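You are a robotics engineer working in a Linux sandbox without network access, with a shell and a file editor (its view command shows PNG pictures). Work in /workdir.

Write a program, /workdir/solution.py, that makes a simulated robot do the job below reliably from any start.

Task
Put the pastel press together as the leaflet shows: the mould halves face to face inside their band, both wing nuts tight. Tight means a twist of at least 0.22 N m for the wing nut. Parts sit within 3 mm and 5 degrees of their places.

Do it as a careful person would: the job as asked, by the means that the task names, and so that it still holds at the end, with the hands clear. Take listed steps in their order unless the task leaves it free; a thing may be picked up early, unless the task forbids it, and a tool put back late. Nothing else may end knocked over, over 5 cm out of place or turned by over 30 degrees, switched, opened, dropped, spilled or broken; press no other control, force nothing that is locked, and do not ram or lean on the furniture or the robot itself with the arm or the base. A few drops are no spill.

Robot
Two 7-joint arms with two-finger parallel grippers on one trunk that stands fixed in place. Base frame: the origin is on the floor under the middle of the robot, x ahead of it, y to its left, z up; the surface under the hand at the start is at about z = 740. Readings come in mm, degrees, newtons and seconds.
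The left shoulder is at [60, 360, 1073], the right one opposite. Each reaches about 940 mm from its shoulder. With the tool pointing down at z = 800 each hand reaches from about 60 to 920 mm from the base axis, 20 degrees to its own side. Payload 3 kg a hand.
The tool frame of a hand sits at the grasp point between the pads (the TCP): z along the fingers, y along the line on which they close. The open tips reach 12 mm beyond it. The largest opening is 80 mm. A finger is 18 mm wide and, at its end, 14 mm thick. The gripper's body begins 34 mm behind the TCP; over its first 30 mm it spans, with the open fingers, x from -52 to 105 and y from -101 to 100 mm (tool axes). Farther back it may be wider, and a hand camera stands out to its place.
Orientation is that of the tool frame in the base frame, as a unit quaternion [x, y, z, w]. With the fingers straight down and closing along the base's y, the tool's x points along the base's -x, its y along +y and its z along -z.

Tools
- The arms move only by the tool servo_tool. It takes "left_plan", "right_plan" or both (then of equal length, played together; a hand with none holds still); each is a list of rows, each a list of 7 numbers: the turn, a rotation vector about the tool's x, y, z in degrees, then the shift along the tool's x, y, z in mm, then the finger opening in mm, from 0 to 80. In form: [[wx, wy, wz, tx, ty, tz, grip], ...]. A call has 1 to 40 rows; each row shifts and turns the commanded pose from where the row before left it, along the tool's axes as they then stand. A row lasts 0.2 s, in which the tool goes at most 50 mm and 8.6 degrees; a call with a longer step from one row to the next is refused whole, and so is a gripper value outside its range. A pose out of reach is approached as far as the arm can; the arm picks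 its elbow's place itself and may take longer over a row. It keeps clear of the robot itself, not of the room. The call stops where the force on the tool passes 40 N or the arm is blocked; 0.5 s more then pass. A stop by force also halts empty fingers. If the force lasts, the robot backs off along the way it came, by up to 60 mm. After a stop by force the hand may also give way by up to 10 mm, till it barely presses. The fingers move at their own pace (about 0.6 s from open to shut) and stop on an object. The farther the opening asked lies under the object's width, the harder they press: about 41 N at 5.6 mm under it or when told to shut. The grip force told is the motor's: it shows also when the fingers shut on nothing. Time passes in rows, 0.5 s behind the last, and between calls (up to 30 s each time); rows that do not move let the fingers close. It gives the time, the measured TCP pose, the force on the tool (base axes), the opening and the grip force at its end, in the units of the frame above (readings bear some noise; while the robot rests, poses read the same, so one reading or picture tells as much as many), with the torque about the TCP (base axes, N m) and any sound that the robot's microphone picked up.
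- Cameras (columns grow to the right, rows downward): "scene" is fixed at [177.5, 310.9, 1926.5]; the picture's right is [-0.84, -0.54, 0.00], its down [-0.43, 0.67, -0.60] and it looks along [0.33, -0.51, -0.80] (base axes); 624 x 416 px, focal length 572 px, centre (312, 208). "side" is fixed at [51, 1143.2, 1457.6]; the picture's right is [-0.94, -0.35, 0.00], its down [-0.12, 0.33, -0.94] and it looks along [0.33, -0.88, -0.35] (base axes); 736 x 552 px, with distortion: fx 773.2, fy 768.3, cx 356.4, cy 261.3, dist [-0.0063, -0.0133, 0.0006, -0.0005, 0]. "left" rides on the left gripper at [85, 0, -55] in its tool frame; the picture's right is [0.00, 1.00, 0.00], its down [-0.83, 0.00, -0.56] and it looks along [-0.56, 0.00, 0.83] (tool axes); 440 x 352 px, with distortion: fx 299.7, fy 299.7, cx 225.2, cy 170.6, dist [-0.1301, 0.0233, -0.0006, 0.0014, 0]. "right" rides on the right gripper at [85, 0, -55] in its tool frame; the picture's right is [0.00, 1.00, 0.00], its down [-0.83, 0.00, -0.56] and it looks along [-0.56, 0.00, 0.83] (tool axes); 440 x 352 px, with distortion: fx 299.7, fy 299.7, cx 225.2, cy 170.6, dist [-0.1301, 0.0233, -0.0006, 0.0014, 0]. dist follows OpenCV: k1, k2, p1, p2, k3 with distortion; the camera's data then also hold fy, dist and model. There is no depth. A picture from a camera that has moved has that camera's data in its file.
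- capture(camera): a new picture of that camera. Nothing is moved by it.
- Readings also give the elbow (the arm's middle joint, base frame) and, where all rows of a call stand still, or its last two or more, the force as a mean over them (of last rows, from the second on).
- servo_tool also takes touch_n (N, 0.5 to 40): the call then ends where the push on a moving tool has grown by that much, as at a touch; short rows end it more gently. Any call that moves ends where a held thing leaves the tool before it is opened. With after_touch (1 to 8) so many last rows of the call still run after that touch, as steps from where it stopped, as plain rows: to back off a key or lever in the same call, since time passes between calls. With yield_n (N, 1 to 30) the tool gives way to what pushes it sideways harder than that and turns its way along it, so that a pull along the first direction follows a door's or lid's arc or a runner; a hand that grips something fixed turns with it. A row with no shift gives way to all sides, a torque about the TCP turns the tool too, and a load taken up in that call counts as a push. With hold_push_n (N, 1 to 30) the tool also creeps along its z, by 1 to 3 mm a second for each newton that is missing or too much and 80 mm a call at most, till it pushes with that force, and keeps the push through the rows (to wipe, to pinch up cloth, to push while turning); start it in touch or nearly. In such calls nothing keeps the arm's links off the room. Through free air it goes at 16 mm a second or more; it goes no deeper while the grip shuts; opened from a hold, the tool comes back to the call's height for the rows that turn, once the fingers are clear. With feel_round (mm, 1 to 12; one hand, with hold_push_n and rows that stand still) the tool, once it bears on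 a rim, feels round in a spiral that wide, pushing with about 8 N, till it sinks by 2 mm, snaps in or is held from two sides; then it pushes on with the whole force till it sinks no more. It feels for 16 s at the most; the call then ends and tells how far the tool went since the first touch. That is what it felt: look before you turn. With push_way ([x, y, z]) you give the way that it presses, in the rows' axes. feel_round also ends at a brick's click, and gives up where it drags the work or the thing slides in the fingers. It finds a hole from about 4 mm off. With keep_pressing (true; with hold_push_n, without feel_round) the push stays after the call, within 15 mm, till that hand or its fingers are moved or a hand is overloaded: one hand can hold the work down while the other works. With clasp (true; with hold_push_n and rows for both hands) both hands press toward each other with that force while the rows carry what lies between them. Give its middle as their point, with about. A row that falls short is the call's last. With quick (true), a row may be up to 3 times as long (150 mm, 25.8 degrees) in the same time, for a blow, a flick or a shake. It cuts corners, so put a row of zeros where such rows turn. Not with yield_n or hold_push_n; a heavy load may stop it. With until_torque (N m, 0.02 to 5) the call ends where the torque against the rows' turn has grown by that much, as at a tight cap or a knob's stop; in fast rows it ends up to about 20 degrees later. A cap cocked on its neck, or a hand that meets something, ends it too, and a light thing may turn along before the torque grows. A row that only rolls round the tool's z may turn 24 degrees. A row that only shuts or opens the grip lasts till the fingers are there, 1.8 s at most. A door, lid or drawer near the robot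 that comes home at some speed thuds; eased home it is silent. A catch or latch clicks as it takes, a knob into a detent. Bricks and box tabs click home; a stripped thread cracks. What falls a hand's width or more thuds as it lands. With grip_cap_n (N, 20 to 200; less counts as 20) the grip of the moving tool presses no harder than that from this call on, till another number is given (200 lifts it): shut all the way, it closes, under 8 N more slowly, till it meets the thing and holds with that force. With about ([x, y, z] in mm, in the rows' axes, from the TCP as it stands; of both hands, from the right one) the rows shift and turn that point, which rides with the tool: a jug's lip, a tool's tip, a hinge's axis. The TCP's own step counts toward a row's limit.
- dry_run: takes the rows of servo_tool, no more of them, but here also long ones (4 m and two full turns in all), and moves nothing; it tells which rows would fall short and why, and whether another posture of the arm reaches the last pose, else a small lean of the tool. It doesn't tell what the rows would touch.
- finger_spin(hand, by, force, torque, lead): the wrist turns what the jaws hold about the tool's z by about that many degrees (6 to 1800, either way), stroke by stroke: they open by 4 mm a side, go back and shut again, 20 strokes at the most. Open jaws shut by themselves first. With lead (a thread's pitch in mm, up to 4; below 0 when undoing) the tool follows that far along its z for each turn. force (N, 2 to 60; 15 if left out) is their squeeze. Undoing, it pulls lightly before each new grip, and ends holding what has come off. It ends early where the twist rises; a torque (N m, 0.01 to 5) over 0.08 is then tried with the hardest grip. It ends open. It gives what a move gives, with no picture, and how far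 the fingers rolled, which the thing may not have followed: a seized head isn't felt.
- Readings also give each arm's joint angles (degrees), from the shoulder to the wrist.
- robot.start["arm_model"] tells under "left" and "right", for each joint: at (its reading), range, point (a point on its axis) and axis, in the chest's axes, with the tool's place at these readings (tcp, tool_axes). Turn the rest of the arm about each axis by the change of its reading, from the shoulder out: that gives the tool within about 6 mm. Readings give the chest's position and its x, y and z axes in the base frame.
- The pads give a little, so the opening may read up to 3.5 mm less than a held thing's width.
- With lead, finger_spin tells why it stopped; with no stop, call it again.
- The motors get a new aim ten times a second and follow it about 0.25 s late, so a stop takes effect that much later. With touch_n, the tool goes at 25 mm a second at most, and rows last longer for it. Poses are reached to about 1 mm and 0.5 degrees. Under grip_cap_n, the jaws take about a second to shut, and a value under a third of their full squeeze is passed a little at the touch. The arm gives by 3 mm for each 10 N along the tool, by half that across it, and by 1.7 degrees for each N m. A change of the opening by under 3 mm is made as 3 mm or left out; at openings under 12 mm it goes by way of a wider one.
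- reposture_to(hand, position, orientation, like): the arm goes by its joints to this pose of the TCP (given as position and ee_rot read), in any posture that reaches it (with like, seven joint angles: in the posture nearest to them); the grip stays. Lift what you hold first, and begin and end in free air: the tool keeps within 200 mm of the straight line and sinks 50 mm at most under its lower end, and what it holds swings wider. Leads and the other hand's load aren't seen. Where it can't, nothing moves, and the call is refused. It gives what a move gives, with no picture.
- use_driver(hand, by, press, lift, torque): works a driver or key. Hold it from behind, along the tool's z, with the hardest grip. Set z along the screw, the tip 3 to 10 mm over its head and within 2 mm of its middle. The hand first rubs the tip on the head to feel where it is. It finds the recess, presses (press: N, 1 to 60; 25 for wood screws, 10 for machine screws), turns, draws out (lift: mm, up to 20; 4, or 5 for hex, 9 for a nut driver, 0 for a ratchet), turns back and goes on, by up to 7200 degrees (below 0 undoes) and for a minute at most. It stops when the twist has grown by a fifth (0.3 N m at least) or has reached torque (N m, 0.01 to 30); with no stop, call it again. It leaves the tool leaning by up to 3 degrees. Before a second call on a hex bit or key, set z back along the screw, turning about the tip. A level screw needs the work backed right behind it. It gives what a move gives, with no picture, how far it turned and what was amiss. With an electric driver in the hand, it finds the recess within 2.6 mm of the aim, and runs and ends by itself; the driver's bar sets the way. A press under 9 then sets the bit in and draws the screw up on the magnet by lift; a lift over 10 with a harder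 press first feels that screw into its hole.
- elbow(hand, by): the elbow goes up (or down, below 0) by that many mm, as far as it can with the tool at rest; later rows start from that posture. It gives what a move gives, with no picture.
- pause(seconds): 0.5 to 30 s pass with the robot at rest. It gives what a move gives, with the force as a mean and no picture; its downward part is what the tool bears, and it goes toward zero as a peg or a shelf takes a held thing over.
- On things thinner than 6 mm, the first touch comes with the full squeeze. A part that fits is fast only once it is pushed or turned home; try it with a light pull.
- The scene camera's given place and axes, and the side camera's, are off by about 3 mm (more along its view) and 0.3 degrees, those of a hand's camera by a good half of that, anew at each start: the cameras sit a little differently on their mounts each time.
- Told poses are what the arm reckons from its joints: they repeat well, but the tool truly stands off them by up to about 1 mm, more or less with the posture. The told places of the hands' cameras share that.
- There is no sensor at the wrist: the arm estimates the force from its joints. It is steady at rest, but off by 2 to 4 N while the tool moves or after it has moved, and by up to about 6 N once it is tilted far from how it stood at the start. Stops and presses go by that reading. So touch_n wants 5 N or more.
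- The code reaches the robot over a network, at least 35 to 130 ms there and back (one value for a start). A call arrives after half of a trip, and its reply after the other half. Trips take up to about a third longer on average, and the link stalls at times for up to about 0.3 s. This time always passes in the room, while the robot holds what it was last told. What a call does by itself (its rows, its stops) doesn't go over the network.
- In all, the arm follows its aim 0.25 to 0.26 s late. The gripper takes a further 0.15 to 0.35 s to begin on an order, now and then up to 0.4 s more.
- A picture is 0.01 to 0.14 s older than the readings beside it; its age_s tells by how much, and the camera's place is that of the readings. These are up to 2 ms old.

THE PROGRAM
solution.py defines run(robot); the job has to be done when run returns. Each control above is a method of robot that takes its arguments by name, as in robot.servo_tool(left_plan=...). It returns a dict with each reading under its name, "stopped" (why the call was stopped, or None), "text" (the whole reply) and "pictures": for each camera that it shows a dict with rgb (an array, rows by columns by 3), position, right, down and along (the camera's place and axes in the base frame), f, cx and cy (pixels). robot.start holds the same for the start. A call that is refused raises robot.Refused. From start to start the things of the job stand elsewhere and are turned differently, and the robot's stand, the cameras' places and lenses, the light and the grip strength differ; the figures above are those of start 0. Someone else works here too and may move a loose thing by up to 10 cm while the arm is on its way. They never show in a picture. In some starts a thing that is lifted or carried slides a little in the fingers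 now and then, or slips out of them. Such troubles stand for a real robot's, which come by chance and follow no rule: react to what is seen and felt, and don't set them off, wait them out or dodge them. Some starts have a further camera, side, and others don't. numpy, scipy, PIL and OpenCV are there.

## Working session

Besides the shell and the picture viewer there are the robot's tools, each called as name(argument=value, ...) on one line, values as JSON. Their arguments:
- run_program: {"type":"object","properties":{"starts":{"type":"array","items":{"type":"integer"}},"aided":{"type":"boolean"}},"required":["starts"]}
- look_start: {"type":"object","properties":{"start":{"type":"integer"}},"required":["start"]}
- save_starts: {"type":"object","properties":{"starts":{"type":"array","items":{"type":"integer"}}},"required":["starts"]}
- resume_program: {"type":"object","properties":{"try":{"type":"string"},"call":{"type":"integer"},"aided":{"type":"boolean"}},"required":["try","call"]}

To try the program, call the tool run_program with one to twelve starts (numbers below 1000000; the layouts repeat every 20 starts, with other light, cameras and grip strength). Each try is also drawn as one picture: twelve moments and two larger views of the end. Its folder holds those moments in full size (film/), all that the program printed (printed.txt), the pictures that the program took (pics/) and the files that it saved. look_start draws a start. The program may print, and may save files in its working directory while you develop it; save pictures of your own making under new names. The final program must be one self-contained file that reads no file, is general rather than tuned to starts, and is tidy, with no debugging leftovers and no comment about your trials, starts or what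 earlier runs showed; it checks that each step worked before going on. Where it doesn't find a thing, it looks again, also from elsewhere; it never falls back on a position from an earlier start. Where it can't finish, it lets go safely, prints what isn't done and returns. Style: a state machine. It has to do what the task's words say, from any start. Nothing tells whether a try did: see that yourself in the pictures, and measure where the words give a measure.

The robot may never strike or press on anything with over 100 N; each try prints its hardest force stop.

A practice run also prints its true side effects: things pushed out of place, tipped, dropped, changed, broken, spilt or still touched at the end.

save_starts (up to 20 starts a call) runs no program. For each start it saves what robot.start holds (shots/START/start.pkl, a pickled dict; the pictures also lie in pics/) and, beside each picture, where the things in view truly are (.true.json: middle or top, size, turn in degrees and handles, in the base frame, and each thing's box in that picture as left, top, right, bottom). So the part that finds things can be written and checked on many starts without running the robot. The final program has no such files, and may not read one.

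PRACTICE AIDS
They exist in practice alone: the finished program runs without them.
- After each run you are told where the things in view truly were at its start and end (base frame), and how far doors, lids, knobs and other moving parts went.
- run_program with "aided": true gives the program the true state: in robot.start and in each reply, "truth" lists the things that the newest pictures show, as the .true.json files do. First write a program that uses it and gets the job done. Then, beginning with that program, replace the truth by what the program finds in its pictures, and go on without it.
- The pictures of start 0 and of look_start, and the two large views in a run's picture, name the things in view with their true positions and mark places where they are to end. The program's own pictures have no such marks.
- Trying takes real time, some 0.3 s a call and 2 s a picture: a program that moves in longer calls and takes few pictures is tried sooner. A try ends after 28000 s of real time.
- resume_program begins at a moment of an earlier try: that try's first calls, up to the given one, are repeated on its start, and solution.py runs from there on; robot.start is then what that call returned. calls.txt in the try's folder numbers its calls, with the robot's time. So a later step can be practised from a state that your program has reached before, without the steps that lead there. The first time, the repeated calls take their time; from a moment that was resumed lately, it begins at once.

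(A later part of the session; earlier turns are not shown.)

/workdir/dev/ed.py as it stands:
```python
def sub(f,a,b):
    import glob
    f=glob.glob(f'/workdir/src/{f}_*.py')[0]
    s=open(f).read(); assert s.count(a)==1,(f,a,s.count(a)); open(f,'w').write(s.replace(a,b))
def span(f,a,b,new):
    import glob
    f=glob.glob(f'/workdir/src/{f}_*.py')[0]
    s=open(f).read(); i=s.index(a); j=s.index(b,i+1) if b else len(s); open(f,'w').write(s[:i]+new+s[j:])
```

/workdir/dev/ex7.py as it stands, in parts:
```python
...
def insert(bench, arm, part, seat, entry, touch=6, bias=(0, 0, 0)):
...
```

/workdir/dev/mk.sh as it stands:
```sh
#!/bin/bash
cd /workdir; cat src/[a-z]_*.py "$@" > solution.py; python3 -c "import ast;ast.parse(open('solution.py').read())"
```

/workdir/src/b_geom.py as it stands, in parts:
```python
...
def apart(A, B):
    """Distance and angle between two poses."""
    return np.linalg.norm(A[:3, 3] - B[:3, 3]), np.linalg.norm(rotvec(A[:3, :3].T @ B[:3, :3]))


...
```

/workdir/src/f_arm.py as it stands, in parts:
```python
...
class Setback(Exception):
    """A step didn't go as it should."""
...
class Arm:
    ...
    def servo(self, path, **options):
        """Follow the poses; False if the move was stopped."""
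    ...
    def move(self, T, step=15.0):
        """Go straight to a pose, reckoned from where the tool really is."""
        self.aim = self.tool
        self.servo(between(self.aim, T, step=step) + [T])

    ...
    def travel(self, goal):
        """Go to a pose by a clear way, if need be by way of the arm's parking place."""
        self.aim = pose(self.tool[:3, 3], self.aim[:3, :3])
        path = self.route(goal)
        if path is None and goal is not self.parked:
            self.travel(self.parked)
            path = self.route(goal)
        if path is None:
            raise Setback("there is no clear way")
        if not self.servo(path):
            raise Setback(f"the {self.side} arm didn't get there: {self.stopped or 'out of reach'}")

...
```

```bash
cd /workdir && cat src/h_plan.py
```

```text
# ---------------------------------------------------------------------------------- planning

RELEASE, SHOVE = 5, 50
SPOTS = [(x, y, 0) for x in range(-340, 341, 34) for y in (-285, -185, -160, -135, -110, -85, -40)]


class Take(NamedTuple):
    """A way to take a part: the arm, the grip, the part's pose in which the grip applies, the opening."""
    arm: Arm
    grip: Grip
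    frame: np.ndarray
    opening: float
    cost: float

    @property
    def tool(self):
        return self.frame @ self.grip.tool

    def in_hand(self, part):
        """The part's pose in the tool's axes once it is gripped. The pads square all but a nut."""
        axes, held = self.grip.tool[:3, :3], inv(self.tool) @ part.pose
        across = max([*axes, *-axes], key=itemgetter(1))
        return held if part.kind is NUT else pose(6 * Z, swing(across, Y)) @ pose(-6 * Z) @ held


def grip_frames(part):
    """The poses in which to try a part's grips. A round part on its side is rolled till its x is level."""
    T = part.pose
    if part.kind.slack and part.tilt > 45:
        across = unit(np.cross(Z, T[:3, 2]))
        return [pose(T[:3, 3], np.stack([across, np.cross(T[:3, 2], across), T[:3, 2]], 1))]
    return [T @ twin for twin in part.kind.twins]


def tool_cost(T):
    """How awkward a tool pose is: leaning, and turned far from the robot."""
    yaw, lean = yaw_and_lean(T[:3, :3])
    return 0.3 * np.linalg.norm(lean) + abs(yaw) / 60


def grazing(bench, frame, grips):
    """Grips on a lying nut, drawn back till the fingertips graze the ground, as its low wing needs."""
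    for g in grips:
        T = frame @ g.tool
        if T[2, 2] < -0.85:
            back = (apply(T, jaws(0).cloud)[:, 2].min() - bench.level(T[:3, 3]) + 0.8) / T[2, 2]
            if 0 < back < 7.2:
                yield g._replace(tool=backed(g.tool, back))


def takes(arm, part, grips):
    """The ways in which an arm can take a part where it lies; the roomy and easy ones come first."""
    obstacles, graze, frames = arm.bench.obstacles(), 2 if part.tilt < 45 else 3.5, grip_frames(part)
    if part.kind is NUT and part.tilt > 45:
        grips, graze = list(grazing(arm.bench, frames[0], grips)), 4.5
    options = [(g.cost + tool_cost(frame @ g.tool) * (part.tilt < 45), g, frame)
               for frame in frames for g in grips if (frame @ g.tool)[2, 2] < -0.6]
    cramped = []
    for cost, g, frame in sorted(options, key=first):
        T = frame @ g.tool
        if arm.kin.posture(T) is None or arm.kin.posture(shifted(T, APPROACH * Z)) is None:
            continue
        for extra in (14, 8):
            way_in = [b for by in (0, 15, APPROACH) for b in hand(shifted(backed(T, by), graze * Z), g.width + extra)]
            if clearance(way_in, obstacles) > 1.7:
                take = Take(arm, g, frame, g.width + extra, cost + 3 * (arm.side == "left"))
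                if extra > 8 and clearance(hand(shifted(T, 8 * Z), take.opening), arm.bench.obstacles(part)) > 6:
                    yield take
                else:
                    cramped.append(take._replace(cost=take.cost + 15))
                break
    yield from cramped


def direct_take(arm, part, seat):
    """A way to take a part with which it can be built in at once, or None."""
    def fits_press(g):
        T = arm.bench.bed.pose @ seat @ g.tool
        way_in = [b for by in (0, 15, 30) for b in hand(shifted(T, by * Z), g.width + RELEASE)]
        return (all(arm.kin.posture(shifted(T, by * Z)) is not None for by in (0, part.kind.entry + 20))
                and clearance(way_in, arm.bench.obstacles(part)) > 0.5)
    if part.tilt > 30:
        return None
    return next(takes(arm, part, [g for g in part.kind.grips if fits_press(g)]), None)


def free_spots(bench, part):
    """Places on flat ground with room for a part; the roomy ones near the robot's middle come first."""
    reach = part.kind.shape.radius + 8
    post = blocks((arc(0, 0, reach, pieces=8)[:-1], 2, 40), pitch=12.0)
    spots = []
    for spot in apply(bench.bed.pose, SPOTS):
        T = pose([*spot[:2], bench.level(spot)])
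        others = [body for body in bench.obstacles(part) if body[0] is not GROUND]
        room = clearance([(post, T)], others)
        if room > 4 and bench.flat(apply(T, post.cloud)) and all(apart(T, B)[0] > 2 * reach for B in bench.blocked):
            spots.append((np.linalg.norm(spot[:2] - (590, -250)) - 15 * room, spot))
    return [spot for _, spot in sorted(spots, key=first)]


def postures_to_leave(part, held, stand_up):
    """The tool's axes for setting down a held part, with yaw to be added: upright, or as it lay.
    A half that lies flat is stood on its end first."""
    tool = part.pose[:3, :3] @ held[:3, :3].T
    if not stand_up and part.kind is NUT:
        return [swing(part.pose[:3, 2], part.pose[:3, 2] * [1, 1, 0]) @ tool]
    if not stand_up:
        return [squared(part.kind, part.pose)[:3, :3] @ held[:3, :3].T]
    up = max(((part.pose @ twin)[:3, 2] for twin in part.kind.twins), key=itemgetter(2))
    if part.kind is HALF and abs(part.pose[2, 1]) > 0.7:
        up = np.copysign(1, -held[2, 0]) * part.pose[:3, 0]
    upright = swing(up, Z) @ tool
    lean = rotvec(swing(upright[:, 2], -Z))
    slack = min(part.kind.slack, np.linalg.norm(lean))
    return [turn(unit(lean), share * slack) @ upright for share in ((0.8, 1) if slack else (0,))]


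def landings(arm, part, held, opening, spots, stand_up):
    """The poses in which an arm can leave a held part; held is its pose in the tool's axes."""
    bench, shape = arm.bench, part.kind.shape
    obstacles, graze = bench.obstacles(part), 0 if stand_up and part.tilt > 45 else 4.5
    for axes in postures_to_leave(part, held, stand_up):
        trial = bench.resting(shape, axes @ held[:3, :3], apply(bench.bed.pose, -100 * Y)) @ inv(held)
        if axes[2, 2] > -0.5 or clearance(hand(shifted(trial, graze * Z), opening), [(GROUND, bench.bed.pose)]) < 1:
            continue
        turned = sorted((turn(Z, a) @ axes for a in range(0, 360, 30)), key=lambda R: tool_cost(pose(R=R)))
        for spot, R in itertools.product(spots, turned):
            T = bench.resting(shape, R @ held[:3, :3], spot)
            tool = T @ inv(held)
            if (all(arm.kin.posture(shifted(tool, by * Z)) is not None for by in (0, 90))
                    and clearance(hand(shifted(tool, 8 * Z), opening + 10), obstacles) > 6):
                yield T
        return


def good_landing(arm, builder, part, seat, held, opening, spots, stand_up):
    """A landing from which the builder can go on with the part, or None."""
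    bench = arm.bench
    known = list(bench.parts)
    for T in itertools.islice(landings(arm, part, held, opening, spots, stand_up), 40):
        landed = Part(part.kind, stood(bench, part.kind, T) if stand_up else T)
        bench.parts = [landed if p is part else p for p in known]
        usable = (direct_take(builder, landed, seat) if landed.tilt < 45 else
                  next(moving_takes(builder, landed, spots, True), None))
        bench.parts = known
        if usable:
            return T
    return None


def stood(bench, kind, T):
    """The pose to which a part rocks when it is left nearly in one of its stances."""
    return bench.resting(kind.shape, squared(kind, T)[:3, :3], apply(T, kind.shape.middle))


def moving_takes(arm, part, spots, stand_up):
    """The ways to take a part with which the arm could also set it down again."""
    for take in takes(arm, part, part.kind.spare_grips + part.kind.grips):
        if next(landings(arm, part, take.in_hand(part), take.opening, spots[:4], stand_up), None) is not None:
            yield take


def staging_take(arms, part, seat, stand_up):
    """A way to take a part with which it can be moved to a better place, or None."""
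    spots, found = free_spots(arms[0].bench, part), []
    for arm in arms:
        near = sorted(spots, key=lambda spot: np.linalg.norm(spot - arm.kin.shoulder))
        for take in itertools.islice(moving_takes(arm, part, near, stand_up), 6):
            if good_landing(arm, arms[0], part, seat, take.in_hand(part), take.opening, spots, stand_up) is not None:
                found.append(take)
                break
    return min(found, key=lambda take: take.cost, default=None)


def shove_ways(bench, part):
    """The level directions in which a part can be pushed into the open, each with its merit."""
    shape, level, lift = part.kind.shape, bench.level(part.middle), 4 * bench.over_bed(part.middle)
    others = [body for body in bench.obstacles(part) if body[0] is not GROUND]
    post = blocks((arc(0, 0, shape.radius + 25, pieces=8)[:-1], 0, 20), pitch=12.0)
    for bearing in range(0, 360, 15):
        way = turn(Z, bearing) @ X
        end = part.middle + SHOVE * way
        passing = clearance([(shape, shifted(part.pose, s * way + lift * Z)) for s in (15, 30, SHOVE)], others)
        if passing > 2 and bench.level(end) <= level:
            flat = np.mean([bench.level(p) == bench.level(end) for p in end + at(arc(0, 0, 35), 0)])
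            yield clearance([(post, pose(end))], others) + 100 * flat - end[0] / 30 - 2 * max(0, end[0] - 780), way


def shove_start(bench, part, way, aside, R):
    """Where shut fingers, turned by R, stand before they push a part; None if they would miss it."""
    cloud, tips, across = apply(part.pose, part.kind.shape.cloud), jaws(0).cloud @ R.T, np.cross(Z, way)
    bottom = tips[:, 2].min()
    low = tips[tips[:, 2] < bottom + 5]
    line = part.middle + aside * across
    floor = 2 + max(bench.level(line + s * way + side * across)
                    for s in (-15 - part.kind.shape.radius, 0, SHOVE) for side in (-12, 12))
    met = cloud[(np.abs((cloud - line) @ across) < np.ptp(low @ across) / 2) & (cloud[:, 2] > floor + 1)]
    if len(met) < 3:
        return None
    behind = ((met - line) @ way).min() - (low @ way).max() - 7
    return pose(line * [1, 1, 0] + behind * way - (low.mean(0) @ across) * across + (floor - bottom) * Z, R)


def shove(arms, part):
    """A straight push with shut fingers that takes a low part into the open: arm, start, end; or None."""
    bench = arms[0].bench
    if np.ptp(apply(part.pose, part.kind.shape.cloud)[:, 2]) > 35:
        return None
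    leans = [(a, b, 0) for a in both_ways(0, 15, 30) for b in both_ways(0, 20)]
    options = [(abs(aside) + np.linalg.norm(lean) / 3 + spin % 180 / 18 - merit, way, aside,
                turn(Z, heading(way)) @ downward(spin, lean))
               for merit, way in sorted(shove_ways(bench, part), key=first)[-8:]
               for aside, lean, spin in itertools.product(both_ways(0, 9, 18), leans, range(0, 360, 90))]
    for _, way, aside, R in sorted(options, key=first):
        A = shove_start(bench, part, way, aside, R)
        if A is None or clearance(hand(A, 0) + hand(shifted(A, 25 * Z), 0), bench.obstacles()) < 1.5:
            continue
        B = shifted(A, SHOVE * way)
        if clearance([b for T in between(A, B, step=17) for b in hand(T, 0)], bench.obstacles(part)) > 1.5:
            for arm in arms:
                if all(arm.kin.posture(T) is not None for T in (A, B, shifted(A, APPROACH * Z))):
                    return arm, A, B
    return None


def viewpoints(arm, part):
    """Two tool poses from which the camera sees a part well, from directions well apart."""
    obstacles, others, shape = arm.bench.obstacles(), arm.bench.sights(part), part.kind.shape
    options = []
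    for yaw, slant in itertools.product(range(-120, 121, 30), (22, 36, 50)):
        for extra in (0, 60, 120):
            T = arm.aimed_at(part.middle, 120 + shape.radius + extra, yaw, slant)
            if arm.kin.posture(T) is not None and clearance(hand(T, 80), obstacles) > 12:
                eye = apply(T, arm.mount[:3, 3])
                points = apply(part.pose, shape.outline(apply(inv(part.pose), eye))[0])
                hidden = np.any([other.hides(apply(inv(P), points), apply(inv(P), eye)) for other, P in others], 0)
                options.append((1 - hidden.mean() - abs(yaw) / 2000 - (extra + slant) / 400, unit(eye - part.middle), T))
                break
    pairs = [(a[0] + b[0] + min(angle(a[1], b[1]), 35) / 50, [a[2], b[2]]) for a, b in itertools.combinations(options, 2)]
    return max(pairs, key=first, default=(0, []))
```

```bash
cd /workdir && cat src/i_job.py
```

```text
# ---------------------------------------------------------------------------------- the job

# The second half can't go into the pocket while a finger is beside the first: it waits on the rim.
ON_RIM = pose([0, 19.5, BED_TOP])
IN_HAND, IN_PRESS = (0.5, 20, 0.5, 20, 0.5, 20), (2, 2, 8, 3000, 3000, 20)
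PITCH, LEAD_IN, CLEAR_OF_BAR = 1.25, 6.5, 1.1
FORK, FORK_LAG, CLEAR_OF_WINGS = 28, 50, 56
TIGHT, MOST_SETBACKS, MOST_ROUNDS = 0.35, 16, 22


class Job:
    """The state machine: each state is a method that returns the next state."""

    def __init__(self, robot):
        self.robot, self.bench = robot, Bench()
        self.right, self.left = self.arms = [Arm(robot, side, self.bench) for side in ("right", "left")]
        self.steps = [(kind, seat) for kind in KIT for seat in kind.seats]
        self.part = self.take = self.stand_up = None
        self.surveys = self.setbacks = self.rounds = self.misses = self.proofs = 0

    def run(self):
        state = self.survey
        while state:
            try:
                state = state()
            except (Setback, self.robot.Refused) as trouble:
                print(f"setback in {state.__name__}: {trouble}")
                self.setbacks += 1
                state = (None if state == self.finish else
                         self.finish if self.setbacks > MOST_SETBACKS else self.recover)
        for kind, _ in self.steps:
            print(f"not done: a {kind.name} is not in its place")
        print("not done: the wing nuts are not both proved tight" if self.proofs < 3 else "done")

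    # Helpers

    @property
    def seat(self):
        """Where the present part is to be let go, in the bed's axes."""
        seat = next(seat for kind, seat in self.steps if kind is self.part.kind)
        return ON_RIM if seat is HALF.seats[1] else seat

    def hemmed_in(self, part):
        """Whether a part lies behind the bed, where the press will stand in the hand's way."""
        x, y, _ = apply(inv(self.bench.bed.pose), part.middle)
        return abs(x) < 110 and y > 50 and not self.bench.built(GUIDE)

    def use(self, arm):
        """Get the other arm out of the way."""
        for other in self.arms:
            if other is not arm and apart(other.tool, other.parked)[0] > 30:
                other.travel(other.parked)
        return arm

    def is_at(self, part, seat, slack=(2.2, 2.2, 2.2), turned=4):
        """Whether a part stands at a pose on the bed. A round part may be turned any way, and a nut
        may be anywhere on its stud."""
        there = inv(self.bench.bed.pose) @ part.pose
        if part.kind is NUT:
            seat, slack = shifted(seat, 3 * Z), (3, 3, 7)
        for T in (there @ twin for twin in part.kind.twins):
            tilt = angle(T[:3, 2], Z)
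            askew = tilt / 2 if part.kind.slack else max(1.6 * tilt, apart(T, seat)[1])
            if np.all(np.abs(T - seat)[:3, 3] < slack) and askew < turned:
                part.pose = self.bench.bed.pose @ T
                return True
        return False

    def sight_held(self, arm):
        """See how the part lies in the fingers now. Gives the view."""
        part, view = self.part, arm.look()
        axes = view.tool[:3, :3]
        turns = [turn(axes[:, 1], a) for a in np.arange(-9, 9.1, 1) * min(3, 100 / part.kind.shape.radius)]
        like, T = seek(part.kind.shape, part.pose, [view], self.bench.sights(part),
                       lattice((8, 0, 8), 0.8, axes), turns, stiff=IN_HAND, axes=axes)
        self.note("hand", like, T)
        if like < 0.18 or abs(arm.gap - self.take.grip.width) > 5:
            raise Setback(f"the {part.kind.name} isn't in the fingers as it should be")
        part.pose, arm.held[part] = T, inv(view.tool) @ T
        return view

    def sight_press(self, views, *kinds):
        """Correct the bed's pose, and that of the parts of these kinds on it, from near views."""
        bench = self.bench
        like, T = seek(BED.shape, bench.bed.pose, views, bench.sights(bench.bed),
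                       lattice((2, 2, 2.5), 0.5), [np.eye(3)], stiff=IN_PRESS)
        self.note("bed", like, T)
        if like > 0.35:
            bench.place_bed(T)
        for part in bench.built(*kinds):
            part.pose = fit(part.kind.shape, part.pose, views, bench.sights(part), IN_PRESS)

    def put_down(self, arm, T):
        """Leave the held part at a pose on the ground."""
        part = self.part
        arm.travel(shifted(T @ inv(arm.held[part]), 18 * Z))
        self.sight_held(arm)
        arm.move(shifted(T @ inv(arm.held[part]), 14 * Z), 5)
        if arm.feel(-Z, (arm.tool - T @ inv(arm.held[part]))[2, 3] + 1) > 12:
            self.bench.blocked.append(T)
            raise Setback("something is in the way where the part was to go")
        arm.held = {}
        arm.set_opening(self.take.opening)
        arm.back_off()

    def over_stud(self, nut, yaw):
        return pose(apply(self.bench.bed.pose, nut.seat[:3, 3] + 16 * Z), downward(yaw))

    def play(self, nut):
        """How far a nut on its stud still stands above its seat."""
        return (inv(self.bench.bed.pose) @ nut.pose - nut.seat)[2, 3]

    def straddle(self, nut):
        """See how a nut stands on its stud, and bring the open fingers down on both sides of it."""
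        arm = self.use(self.right)
        arm.opening = CLEAR_OF_WINGS
        view = arm.look_from(shifted(self.over_stud(nut, 30), APPROACH * Z))
        self.sight_press([view])
        turns = [turn(Z, a) for a in range(-90, 90, 6)]
        like, nut.pose = seek(NUT.shape, nut.pose, [view], self.bench.sights(nut),
                              lattice((0, 0, 6), 0.8), turns, stiff=(20, 20, 0, 3000, 3000, 0))
        self.note("straddle", like, nut.pose)
        T = self.over_stud(nut, 30)
        arm.move(shifted(T, 25 * Z))
        if like < 0.3 or arm.feel(-Z, (arm.tool - T)[2, 3], 10, 4) > 3:
            raise Setback("the wing nut isn't on its stud")

    def sweep(self, nut, yaw, step, **options):
        """Turn the right hand about a nut's stud, to a yaw; it never passes the wrist's blind side."""
        now = 20 + wrap(yaw_and_lean(self.right.aim[:3, :3])[0] - 20)
        yaws = np.linspace(now, yaw, int(abs(yaw - now) / step) + 2)[1:]
        return self.right.servo([self.over_stud(nut, a) for a in yaws], **options)

    def wind(self, nut, most, gently):
        """One stroke of at most so many degrees, with the fingers as a fork on a nut's wings.
        Gives the twist that the nut withstood."""
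        arm = self.right
        touch = 13 + wrap(heading(nut.pose[:3, 0]) - FORK_LAG - 13, 180)
        end = max(touch - most, -95)
        self.sweep(nut, touch + 18, 22.5)
        arm.set_opening(FORK)
        idle = arm.torque[2]
        for _ in range(10):
            ended = self.sweep(nut, end, 1 if gently else 17, until_torque=0.22 if gently else 0.3)
            gently, loaded = True, arm.torque[2]
            if ended or loaded - idle > TIGHT:
                break
        turned = max(0, touch - 20 - wrap(yaw_and_lean(arm.tool[:3, :3])[0] - 20))
        nut.pose = nut.pose @ pose(-PITCH * turned / 360 * Z, turn(Z, -turned))
        arm.set_opening(CLEAR_OF_WINGS)
        self.note("twist", loaded - arm.torque[2], nut.pose)
        return loaded - arm.torque[2]

    def note(self, *_):
        pass

    # States

    def survey(self):
        """Look over the whole table, each time from other places, and find what is still loose."""
        bench, views = self.bench, []
        aside, yaw = [(0, 0), (-60, 25), (60, -25)][self.surveys % 3]
        self.surveys += 1
        for arm, lanes in ((self.left, (10, 170)), (self.right, (-150, -310, -470, -630))):
            self.use(arm).set_opening(80)
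            places = [(570, y, 10) for y in lanes] + [(790, y, 25) for y in lanes[::-1]]
            goals = [arm.aimed_at(np.array([x, y + aside, TABLE + 10]), 320, yaw, slant) for x, y, slant in places]
            seen = [arm.look_from(T) for T in goals if arm.can_go(T)]
            arm.calibrate(seen)
            views += seen
        overhead = Overhead(views, (400, -820), (930, 280))
        if bench.bed is None:
            bench.bed = find_bed(overhead, views)
            if bench.bed is None:
                raise Setback("the bed is not to be seen")
            bench.parts.append(bench.bed)
            bench.parts.append(find_leaflet(bench, views))
        bench.parts = [part for part in bench.parts if part not in bench.loose()]
        for kind in KIT:
            wanted = sum(step[0] is kind for step in self.steps)
            for like, T in sightings(bench, overhead, views, kind, 5 * wanted + 3) if wanted else []:
                if like > SEEN and len(bench.loose(kind)) < wanted and vacant(bench, kind, T):
                    bench.parts.append(Part(kind, T))
                    self.note("found " + kind.name, like, T)
        return self.survey if len(bench.loose()) < len(self.steps) and self.surveys == 1 else self.next_part

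    def next_part(self):
        """Choose the handiest part for the leaflet's next step."""
        if not self.steps:
            return self.run_down
        if self.bench.bed is None or not self.bench.loose(self.steps[0][0]):
            if self.surveys >= 6:
                return self.finish
            return self.survey
        early = [part for part in self.bench.loose(PLUNGER, NUT) if self.hemmed_in(part) and self.rounds < 8]
        self.part = min(early or self.bench.loose(self.steps[0][0]), key=lambda part: (
            np.linalg.norm(part.middle - self.bench.bed.middle) + 500 * (part.tilt > 45)))
        return self.locate

    def locate(self):
        """Take two near views of the part."""
        part = self.part
        self.rounds += 1
        if self.rounds > MOST_ROUNDS:
            return self.finish
        _, poses, arm = max(((*viewpoints(arm, part), arm) for arm in self.arms),
                            key=lambda option: option[0] + 0.2 * (option[2] is self.right))
        if not poses:
            return self.search
        self.use(arm).opening = 80
        views = [arm.look_from(T) for T in sorted(poses, key=lambda T: apart(T, arm.tool)[1])]
        like, T = recognise(self.bench, part, views, 70)
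        self.note("locate", like, T)
        if like < SEEN:
            return self.search
        moved, part.pose = np.linalg.norm(apply(T, part.kind.shape.middle) - part.middle), T
        if self.bench.over_bed(part.middle):
            self.sight_press(views)
        return self.locate if moved > 30 else self.choose

    def search(self):
        """Look for the part around the place where it was, or else all over the table."""
        part, views = self.part, []
        arm = self.use(self.left if part.middle[1] > -30 else self.right)
        arm.opening = 80
        for aside, slant in itertools.product((-70, 70), (12, 30)):
            T = arm.aimed_at(np.array([part.middle[0] + 3 * (slant - 21), part.middle[1] + aside, TABLE]), 320, 0, slant)
            if arm.can_go(T):
                views.append(arm.look_from(T))
        like, T = recognise(self.bench, part, views, 170)
        self.note("search", like, T)
        if like < SEEN:
            self.bench.parts.remove(part)
            return self.survey if self.surveys < 6 else self.finish
        part.pose = T
        return self.locate

    def choose(self):
        """Build the part in if a grip allows it; else stand it up, move it or push it free first."""
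        part, (kind, seat) = self.part, self.steps[0]
        if part.kind is not kind and not self.hemmed_in(part):
            self.rounds = 0
            return self.next_part
        if part.kind is kind and self.is_at(part, seat):
            return self.tick_off
        if self.seat is ON_RIM and self.is_at(part, ON_RIM, (2.2, 5, 2.2), 6):
            return self.join
        if self.seat is ON_RIM and part.tilt > 2 and self.is_at(part, seat, (8, 2.2, 7), 12):
            return self.settle
        self.take = direct_take(self.right, part, self.seat) if part.kind is kind else None
        self.stand_up = None
        leaning = part.kind is NUT and min(abs(part.tilt - tilt) for tilt in (0, 90, 120)) > 10
        for stand_up in () if leaning else (True, False) if part.tilt > 45 else (True,):
            if not self.take:
                self.take, self.stand_up = staging_take(self.arms, part, self.seat, stand_up), stand_up
        if self.take and not (part.tilt > 45 and self.misses % 3 == 2):
            return self.pick
        return self.push

    def push(self):
        """Push a part that can't be gripped into the open."""
        part, plan = self.part, shove(self.arms, self.part)
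        self.misses = 0
        if plan is None:
            raise Setback(f"there is no way to get at the {part.kind.name}")
        arm, A, B = plan
        self.use(arm).set_opening(0)
        arm.travel(shifted(A, 25 * Z))
        if arm.feel(-Z, (arm.tool - A)[2, 3], 8, 3) < 3:
            start = arm.tool[:3, 3]
            arm.feel(unit((B - A)[:3, 3]), SHOVE, 9, 4)
            part.pose = shifted(part.pose, 0.9 * (arm.tool[:3, 3] - start) * [1, 1, 0])
        arm.move(shifted(arm.aim, APPROACH * Z), 10)
        return self.locate

    def pick(self):
        """Grip the part, lift it and see how it lies in the fingers."""
        part, take = self.part, self.take
        arm, shape = self.use(take.arm), part.kind.shape
        arm.set_opening(take.opening)
        view = arm.look_from(backed(take.tool, APPROACH))
        T = fit(shape, part.pose, [view], self.bench.sights(part), (1, 1, 50, 3000, 3000, 1))
        like = likeness(shape, T, [view], self.bench.sights(part))
        self.note("pick", like, T)
        if like < 0.35:
            return self.locate
        tool, held = T @ inv(part.pose) @ take.tool, take.in_hand(part)
        part.pose = T
        self.misses += 1
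        for distance in (33, 27):
            arm.move(backed(tool, distance))
        if arm.feel(tool[:3, 2], (tool - arm.tool)[:3, 3] @ tool[:3, 2], 9, 3.5) > 3:
            raise Setback(f"the fingers met something on their way to the {part.kind.name}")
        arm.set_opening(0)
        if abs(arm.gap - take.grip.width) > 4.5:
            raise Setback(f"the fingers missed the {part.kind.name}")
        arm.held[part] = inv(take.grip.tool) if self.stand_up is None else held
        if arm.feel(Z, 30, 15, 5) > 5:
            raise Setback(f"the {part.kind.name} didn't come up")
        self.sight_held(arm)
        self.misses = 0
        return self.build_in if self.stand_up is None else self.set_down

    def set_down(self):
        """Leave the part where it can be gripped better."""
        arm, part = self.take.arm, self.part
        T = good_landing(arm, self.right, part, self.seat, arm.held[part], self.take.opening,
                         free_spots(self.bench, part), self.stand_up)
        if T is None:
            raise Setback(f"there is no place to set the {part.kind.name} down as it is held")
        self.put_down(arm, T)
        part.pose = stood(self.bench, part.kind, T) if self.stand_up else T
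        return self.locate

    def build_in(self):
        """Lower the part into its place; where it catches, lift it and look again."""
        arm, part, bench, seat = self.right, self.part, self.bench, self.seat
        entry = 0 if seat is ON_RIM else part.kind.entry
        mates = [HALF] if part.kind is BAND else [GUIDE] if part.kind is PLUNGER else []
        home = part.kind.entry - LEAD_IN if part.kind is NUT else 0

        def goal(height):
            T = bench.bed.pose @ seat
            strays = [(mate.pose @ inv(mate.seat) @ seat - T)[:3, 3] * [1, 1, 0] for mate in bench.built(*mates)]
            return shifted(T, height * Z + sum(strays) / max(1, len(strays))) @ inv(arm.held[part])
        arm.travel(goal(entry + 11))
        for _ in range(4):
            self.sight_press([self.sight_held(arm)], *mates)
            way_in = hand(goal(home), self.take.grip.width + RELEASE)
            if clearance(way_in, bench.obstacles(part)) < -1 or angle(goal(0)[:3, 2], -Z) > 18:
                raise Setback(f"the {part.kind.name} has slid too far in the fingers")
            for height in (6, 2.5):
                arm.move(goal(entry + height))
            if arm.slide_in(goal(home)[2, 3]):
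                break
            arm.feel(Z, (goal(entry + 11) - arm.tool)[2, 3], 20, 4)
        else:
            raise Setback(f"the {part.kind.name} doesn't go in")
        if part.kind is NUT:
            return self.start_thread
        arm.held = {}
        arm.set_opening(self.take.grip.width + RELEASE)
        arm.move(shifted(arm.aim, APPROACH * Z), 10)
        return self.check_seat

    def check_seat(self):
        """See that the part has stayed where it was let go."""
        part, view = self.part, self.right.look()
        self.sight_press([view])
        like, T = seek(part.kind.shape, part.pose, [view], self.bench.sights(part),
                       lattice((3, 3, 6), 1), [np.eye(3)], stiff=(0.5, 0.5, 2, 20, 20, 0.5))
        self.note("seat", like, T)
        if like < 0.4:
            return self.locate
        part.pose = T
        if self.is_at(part, self.steps[0][1]):
            return self.tick_off
        return self.join if self.seat is ON_RIM and self.is_at(part, ON_RIM, (2.2, 5, 2.2), 6) else self.locate

    def join(self):
        """Squeeze the second half off the rim against the first, so that it drops into the pocket."""
        arm, bed = self.use(self.right), self.bench.bed

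        def astride(gap, height=52):
            return bed.pose @ pose([15.5, (gap - 36) / 2, height], downward(180))
        arm.set_opening(72)
        arm.travel(astride(54, 95))
        if arm.feel(-Z, (arm.tool - astride(54))[2, 3], 9, 4) > 3:
            raise Setback("the fingers didn't get down beside the halves")
        for opening in (58, 52, 46, 40, 36):
            arm.opening = opening
            arm.servo([astride(opening)] * 3)
        for opening in (0, 42, 0):
            arm.set_opening(opening)
        joined = abs(arm.gap - 36) < 2.5
        arm.set_opening(50)
        arm.move(shifted(arm.aim, APPROACH * Z), 10)
        for half, seat in zip(self.bench.built(HALF) + [self.part], HALF.seats):
            half.pose = bed.pose @ seat
        return self.check_seat if joined else self.locate

    def settle(self):
        """With a fingertip on its top, draw the second half along till its high end is off the rim."""
        arm, bed = self.use(self.right), self.bench.bed
        along = np.sign(self.part.pose[:3, 2] @ bed.pose[:3, 0]) * bed.pose[:3, 0]
        arm.set_opening(0)
        arm.travel(bed.pose @ pose([15.5, 15, 96], downward(180)))
        arm.feel(-Z, 20)
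        arm.servo([shifted(arm.aim, s * along) for s in np.arange(0, 8, 0.5)], hold_push_n=8)
        arm.move(shifted(arm.tool, APPROACH * Z), 10)
        return self.locate

    def start_thread(self):
        """Turn the nut onto the thread by its wing tips, half a turn."""
        arm, stud = self.right, pose(apply(self.bench.bed.pose, self.seat[:3, 3]))
        arm.servo([stud @ pose(-PITCH * a / 360 * Z, turn(Z, -a)) @ inv(stud) @ arm.aim
                   for a in range(9, 181, 9)], until_torque=0.5)
        arm.held = {}
        arm.set_opening(CLEAR_OF_WINGS)
        arm.move(shifted(arm.aim, APPROACH * Z), 10)
        return self.check_seat

    def tick_off(self):
        kind, self.part.seat = self.steps.pop(0)
        self.rounds = self.misses = 0
        print(f"{kind.name} is in")
        return self.next_part

    def run_down(self):
        """Wind both nuts down till they are just clear of the bar. One alone would tip the bar."""
        for nut in self.bench.built(NUT):
            self.straddle(nut)
            for _ in range(16):
                if self.play(nut) < CLEAR_OF_BAR + 0.1:
                    break
                if self.wind(nut, (self.play(nut) - CLEAR_OF_BAR) * 360 / PITCH, False) > TIGHT:
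                    break
            self.right.move(shifted(self.right.aim, APPROACH * Z), 10)
        return self.tighten

    def tighten(self):
        """Give the nuts half a turn each, in turn, till they have withstood the twist three times running."""
        nuts = self.bench.built(NUT)
        self.rounds += 1
        nut = nuts[self.rounds % len(nuts)]
        self.straddle(nut)
        if self.play(nut) > 2 * PITCH and self.rounds < 8:
            self.right.move(shifted(self.right.aim, APPROACH * Z), 10)
            return self.run_down
        goal = self.play(nut) - PITCH / 2
        firm = self.wind(nut, 180, True) > TIGHT
        if not firm and self.play(nut) > goal + 0.1:
            firm = self.wind(nut, (self.play(nut) - goal) * 360 / PITCH, True) > TIGHT
        self.right.move(shifted(self.right.aim, APPROACH * Z), 10)
        self.proofs = self.proofs + 1 if firm else 0
        return self.finish if self.proofs == 3 or self.rounds > 24 else self.tighten

    def free_hands(self):
        """Set down what a hand still holds, and draw the hands back."""
        for arm in self.arms:
            if arm.held and arm.gap > 8:
                part = self.part
                arm.feel(Z, 25 + part.kind.entry, 20, 4)
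                places = landings(arm, part, arm.held[part], self.take.opening, free_spots(self.bench, part), False)
                self.put_down(arm, next(places, self.take.frame))
            elif apart(arm.tool, arm.parked)[0] > 30:
                for part in arm.held:
                    part.pose = self.bench.fallen(part)
                arm.held = {}
                if arm.opening == 0 and arm.gap > 3 or arm.opening == FORK:
                    arm.set_opening(min(80, arm.gap + (28 if arm.opening else 8)))
                arm.back_off()

    def recover(self):
        self.free_hands()
        return self.next_part

    def finish(self):
        if self.proofs < 3:
            self.free_hands()
        self.use(None)


def run(robot):
    Job(robot).run()
```

```bash
cd /workdir && cat dev/log.py dev/sum.sh dev/lg.sh dev/dropper.py tmp/d.py; grep -n "out of reach" -B6 -A3 runs/027_start27/printed.txt | cut -c1-220; sed -n 10,26p runs/027_start27/calls.txt | cut -c1-260
```

```text
# ---- development hooks
import pickle as _pk, time as _tm
np.set_printoptions(precision=2, suppress=True, linewidth=200)
_LOG = open('log.txt', 'w'); _N = [0, 0]
def log(*a):
    print(*a, file=_LOG, flush=True)
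def fmt(T):
    y, l = yaw_and_lean(T[:3, :3]); return f'{T[:3,3].round(2)} yaw {y:.2f} lean {l[:2].round(2)}'
def pfmt(T):
    return f'{T[:3,3].round(2)} rv {rotvec(T[:3,:3]).round(2)}'
_servo = Arm.servo
def _logged_servo(self, path, **o):
    ok = _servo(self, path, **o)
    E = self.tool[:3, 3] - path[-1][:3, 3]; r = rotvec(self.tool[:3, :3] @ path[-1][:3, :3].T)
    log(f'  [{_N[1]}] {self.side[0]} n{len(path)} {o or ""} -> {fmt(self.tool)} err {E} {r} F {self.force} Tq {self.torque} gap {self.gap} q {self.joints.round().astype(int)}', self.extra)
    return ok
Arm.servo = _logged_servo
_read = Arm.read
def _logged_read(self, reply):
    _read(self, reply)
    self.extra = [l[:260] for l in reply.get('text', '').split('\n') if not l.startswith(('left', 'right', 'chest', 'clock'))] or ''
    self.truth = reply.get('truth'); self.clock = reply.get('clock')
Arm.read = _logged_read
class Spy:
    def __init__(self, robot):
        self._r = robot; self.start = robot.start; self.Refused = robot.Refused; self.last = None
    def __getattr__(self, name):
        f = getattr(self._r, name)
        def call(**k):
            _N[1] += 1; self.last = f(**k); return self.last
        return call
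_look = Arm.look
def _logged_look(self):
    read = self.tool; v = _look(self); v.tool = self.tool; r = self.robot.last; _N[0] += 1; v.n = _N[0]; v.truth = r.get('truth')
    _pk.dump(dict(pic=r['pictures'][self.side], tool=v.tool, frame=v.frame, mount=self.mount, gap=self.gap, truth=v.truth, read=read,
                  parts=[(p.kind.name, p.pose, p in self.held) for p in self.bench.parts]), open(f'v{_N[0]:03d}.pkl', 'wb'))
    log(f'  [{_N[1]}] look v{_N[0]} tool-read {(v.tool - read)[:3,3]}')
    return v
Arm.look = _logged_look

def _note(self, tag, value, T):
    rel = '' if self.bench.bed is None else pfmt(inv(self.bench.bed.pose) @ T)
    H = [pfmt(inv(a.tool) @ T) for a in self.arms if a.held]
    log(f'NOTE {tag} {value*100:.0f} v{_N[0]} {rel} tilt {angle(T[:3,2],Z):.1f}', *H)
Job.note = _note
def _wrap(name):
    f = getattr(Job, name)
    def g(self):
        log(f'STATE {name} call {_N[1]}', self.part.kind.name if self.part else '')
        if name in ('next_part', 'locate', 'choose', 'run_down', 'tighten'):
            ps = self.bench.parts
            _pk.dump(dict(parts=[(p.kind.name, p.pose, p.seat) for p in ps], part=ps.index(self.part) if self.part in ps else None, steps=len(self.steps), state=name,
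                          arms=[(a.mount, a.offset, a.opening) for a in self.arms], start={k: self.robot.start[k] for k in ('arm_model', 'chest position', 'chest axes')}), open(f'state_{_N[1]:04d}_{name}.pkl', 'wb'))
        try:
            return f(self)
        except Exception as e:
            log('SETBACK', name, repr(e))
            raise
    g.__name__ = name; setattr(Job, name, g)
for _n in 'survey next_part locate search choose push pick set_down build_in check_seat join settle start_thread run_down tick_off tighten recover finish'.split(): _wrap(_n)
_print = print
def print(*a, **k):
    if 'file' in k: return _print(*a, **k)
    log('PRINT', *a)
    if not str(a[0]).endswith(' is in'): _print(*a)
def run(robot):
    robot = Spy(robot)
    if 'STATE' not in globals(): return Job(robot).run()
    import base64
    S = _pk.loads(base64.b64decode(STATE)); K = {k.name: k for k in KIT + [BED, LEAFLET]}
    st = dict(robot.pause(seconds=0.5)); st.update(S['start']); st['pictures'] = {s: robot.capture(camera=s)['pictures'][s] for s in ('left', 'right')}
    robot.start = st; job = Job(robot); B = job.bench
    for n, T, seat in S['parts']:
        p = Part(K[n], T); p.seat = seat; B.parts.append(p)
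    B.bed = [p for p in B.parts if p.kind is BED][0]
    for a, (a.mount, a.offset, a.opening) in zip(job.arms, S['arms']) if False else []: pass
    for a, m in zip(job.arms, S['arms']): a.mount, a.offset, a.opening = m
    job.steps = job.steps[len(job.steps) - S['steps']:]; job.part = None if S['part'] is None else B.parts[S['part']]; job.surveys = 1
    real = job.survey
    def first_state():
        job.survey = real; return getattr(job, S['state'])
    job.survey = first_state; job.run()
#!/bin/bash
/workdir/dev/lg.sh $1 $2 $3 | grep -v -E "^(found|twist|straddle|bed|PRINT|> (choose|next_part|tick_off|check_seat|tighten))" | sed -E 's/ call / /; s/ v([0-9]+) / v\1 /; s/ tilt / t/; s/\] t([0-9]+)\.[0-9] \[.*/] t\1/; s/\] t([0-9]+)\.[0-9]/] t\1/; s/(-?[0-9]+)\.[0-9]?/\1/g; s/SETBACK [a-z_]* Setback/!/; s/the (left|right) arm didn.t get there: //; s/stopped in row [0-9]+ \([a-z ]*\): //; s/; the commanded pose.*//; s/^(> (pick|set_down|build_in|push|recover|search|join|start_thread) [0-9]+).*/\1/; s/^pick ([0-9]+) .*/\1/; s/^hand ([0-9]+) v[0-9]+ \[[^]]*\] t([0-9]+).*/h\1t\2/; s/^locate //; s/ \]/]/' | tr '\n' ' ' | sed 's/> locate/\n> locate/g; s/> survey/\n> survey/g; s/mould half/half/g; s/wing nut/nut/g' | sed 's/^> locate/L/' | cut -c1-260; echo
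#!/bin/bash
# lg.sh RUNGLOB [from-call] [to-call] [all]
cat /workdir/runs/$1*/log.txt | grep -v "look v" | awk -v a=${2:-0} -v b=${3:-99999} '/^STATE/{c=$4} /^  \[/{c=substr($1,2)+0} c>=a && c<=b' | { [ -n "$4" ] && cat || grep -v "^  \["; } | sed 's/ err \[[^]]*\] \[[^]]*\]//; s/\[ */[/g; s/  */ /g; s/array//g; s/(right hand): the force on the tool changed by as much as was asked.*/touch/; s/\([0-9]\.[0-9]\)[0-9]/\1/g; s/ rv \[[^]]*\]//; s/^NOTE //; s/^STATE /> /' | cut -c1-200

# practice only: let a carried part go on purpose, to exercise the recovery
MOST_SETBACKS = 40
_sv = Arm.servo
def _dropping(self, path, **o):
    if self.held and len(path) > 12 and not o and DROPS:
        part = next(iter(self.held))
        if DROPS[0][0] == part.kind.name and (part.tilt < 30 or len(DROPS[0]) > 3):
            _, share, lean = DROPS.pop(0)[:3]
            d = np.cumsum([0] + [np.linalg.norm((a - b)[:2, 3]) for a, b in zip(path, path[1:])])
            k = max(2, min(len(path) - 2, int(np.searchsorted(d, share * d[-1]))))
            _sv(self, path[:k])
            if lean:
                T = pose(self.aim[:3, 3], turn(part.pose[:3, 0], lean) @ self.aim[:3, :3]); _sv(self, between(self.aim, T))
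                self.opening = 60; _sv(self, [self.aim] * 2)
            else:
                self.opening = min(80, self.gap + 12); _sv(self, path[k:k + 2])
            self.opening = 0; _sv(self, [self.aim] * 4)
            log('NOTE DROPPED', part.kind.name, pfmt(inv(self.bench.bed.pose) @ part.pose))
            self.stopped = 'test drop'; self.aim = self.tool
            return False
    return _sv(self, path, **o)
Arm.servo = _dropping
_pr2 = print
def print(*a, **k):
    if 'test drop' not in str(a[0]): _pr2(*a, **k)
    else: log('PRINT', *a)

DROPS = [("mould half", 0.4, 25), ("mould half", 0.5, -25), ("mould half", 0.5, 0), ("band", 0.85, 0), ("guide", 0.7, 0), ("plunger", 0.9, 0), ("plunger", 0.8, 0), ("bar", 0.8, 0), ("wing nut", 0.9, 0)]
Job.run_down = lambda self: None
1:setback in locate: the right arm didn't get there: out of reach
2:setback in survey: the right arm didn't get there: out of reach
3-not done: a band is not in its place
4-not done: a guide is not in its place
5-not done: a plunger is not in its place
10 15.7 s capture
11 21.2 s servo_tool
12 22.0 s servo_tool
13 27.7 s servo_tool
14 27.8 s capture
15 30.9 s servo_tool
16 31.0 s capture
17 34.0 s servo_tool
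18 34.1 s capture
19 37.1 s servo_tool
20 37.2 s capture
21 40.3 s servo_tool
22 40.4 s capture
23 43.4 s servo_tool
24 43.5 s capture
25 46.5 s servo_tool
26 46.7 s capture
```

```bash
cd /workdir && grep -n "out of reach" -B7 -A7 runs/027_start27/log.txt | grep -v "look v" | grep -v PRINT | cut -c1-330 | sed 's/  */ /g'
```

```text
23-STATE recover call 17 mould half
24- [18] l n6 -> [709.3 28.6 926. ] yaw -55.70 lean [ 14.26 -20.73] err [0.26 0.14 0.37] [0. 0. 0.] F [ 0.5 1.1 -2.5] Tq [-0.04 -0.13 -0.17] gap 0.0 q [ 44 37 -16 92 -20 43 -10] 
25-STATE next_part call 18 mould half
26-STATE locate call 18 mould half
27- [19] l n22 -> [ 419.5 300.2 1029. ] yaw -0.23 lean [0.12 0.34] err [-0.5 0.2 -1. ] [ 0.11 0.34 -0.23] F [-1. 0.6 -3.7] Tq [-0.12 -0.42 -0.02] gap 0.0 q [ 33 -32 -23 154 -14 57 21] 
28- [20] r n35 -> [736.4 23.2 882.6] yaw 29.49 lean [ 3.81 -6.82] err [ 3.28 -2.3 -2.44] [-0.13 0.14 -0.51] F [ 0.3 0.7 -1.2] Tq [-0.03 0.01 0.08] gap 80.0 q [35 50 -8 73 8 50 -4] 
29:SETBACK locate Setback("the right arm didn't get there: out of reach")
31-STATE recover call 20 mould half
32- [21] r n6 -> [731.3 20.6 926.5] yaw 29.49 lean [ 3.81 -6.82] err [ 0.24 0.38 -0.68] [0. 0. 0.] F [ 0.3 0. -2.3] Tq [0.08 0.13 0.03] gap 80.0 q [35 45 -8 75 7 53 -3] 
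33-STATE next_part call 21 mould half
34-STATE locate call 21 mould half
35- [22] r n7 -> [733.7 25. 885.5] yaw 29.97 lean [ 3.95 -6.78] err [ 0.58 -0.5 0.46] [-0.05 0.15 -0.03] F [-0.7 -0.5 -1.2] Tq [0.16 0.05 0.1 ] gap 80.0 q [35 49 -7 74 7 50 -4] 
37- [24] r n19 -> [748.1 22.2 884.8] yaw -59.80 lean [5.15 2.99] err [-0.2 0.58 -0.27] [-0.03 -0.03 0.2 ] F [ 0.2 -0.8 -0.4] Tq [0.13 0.05 0.06] gap 80.0 q [ 37 61 -17 53 22 70 80] 
--
394-NOTE found plunger 57 v74 [ 267.81 -208.06 0.49] rv [-0.05 0.04 58.6 ] tilt 0.0
395-NOTE found bar 78 v74 [255.48 -49.82 -0.85] rv [ -0.02 -0.1 -179.92] tilt 0.0
396-NOTE found wing nut 64 v74 [ 177.94 -198.16 8. ] rv [ 68.31 -62.22 -39.48] tilt 90.0
397-NOTE found wing nut 62 v74 [ 300.17 -116.73 8. ] rv [ 42.02 -89.75 -73.45] tilt 90.0
398-STATE next_part call 265 band
399-STATE survey call 265 band
400- [266] r n31 -> [ 416.1 -617.9 1029.1] yaw -0.34 lean [ 0.11 -0.11] err [-3.9 2.1 -0.9] [ 0.11 -0.11 -0.34] F [ 0.9 0.3 -2.5] Tq [-0.04 0.2 0.06] gap 80.0 q [ 6 -21 -41 142 -16 55 -23] 
401:SETBACK survey Setback("the right arm didn't get there: out of reach")
403-STATE recover call 266 band
404-STATE next_part call 266 band
405-STATE survey call 266 band
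406- [267] l n1 -> [ 420.2 300.2 1031.4] yaw -0.00 lean [ 0.23 -0.11] err [0.2 0.2 1.4] [ 0.23 -0.11 0. ] F [ 0.6 0.4 -1.9] Tq [-0.11 -0.26 -0.22] gap 79.4 q [-120 44 132 152 -34 65 37] 
407- [268] l n21 -> [577.6 -47.5 983.9] yaw 24.78 lean [-7.48 16.37] err [-0.15 0.02 -0.83] [ 0.06 0.03 -0.23] F [ 0. 0.8 -1.1] Tq [-0.15 -0.17 -0.09] gap 79.4 q [-110 -40 132 87 43 82 38] 
409- [270] l n12 -> [577.3 112.9 984.9] yaw 24.78 lean [-7.48 16.37] err [-0.45 0.42 0.17] [ 0.06 0.03 -0.23] F [-0.6 0.6 -1.4] Tq [-0.13 -0.24 0.06] gap 79.4 q [-108 -28 123 106 35 76 26] 
```

```bash
cd /workdir && cp -r src tmp/src_bak4 && python3 - <<'E'
import sys; sys.path.insert(0,'/workdir/dev')
from ed import *
sub('f','''        if not self.servo(path):
            raise Setback(''','''        if not self.servo(path) and not self.stopped and max(apart(self.tool, goal)) < 15:
            self.move(goal)
        if self.stopped or max(apart(self.tool, goal)) > 4:
            raise Setback(''')
E
dev/mk.sh dev/log.py && python3 -c "import solution" && rm -f log.txt
```

```text
(no output)
```

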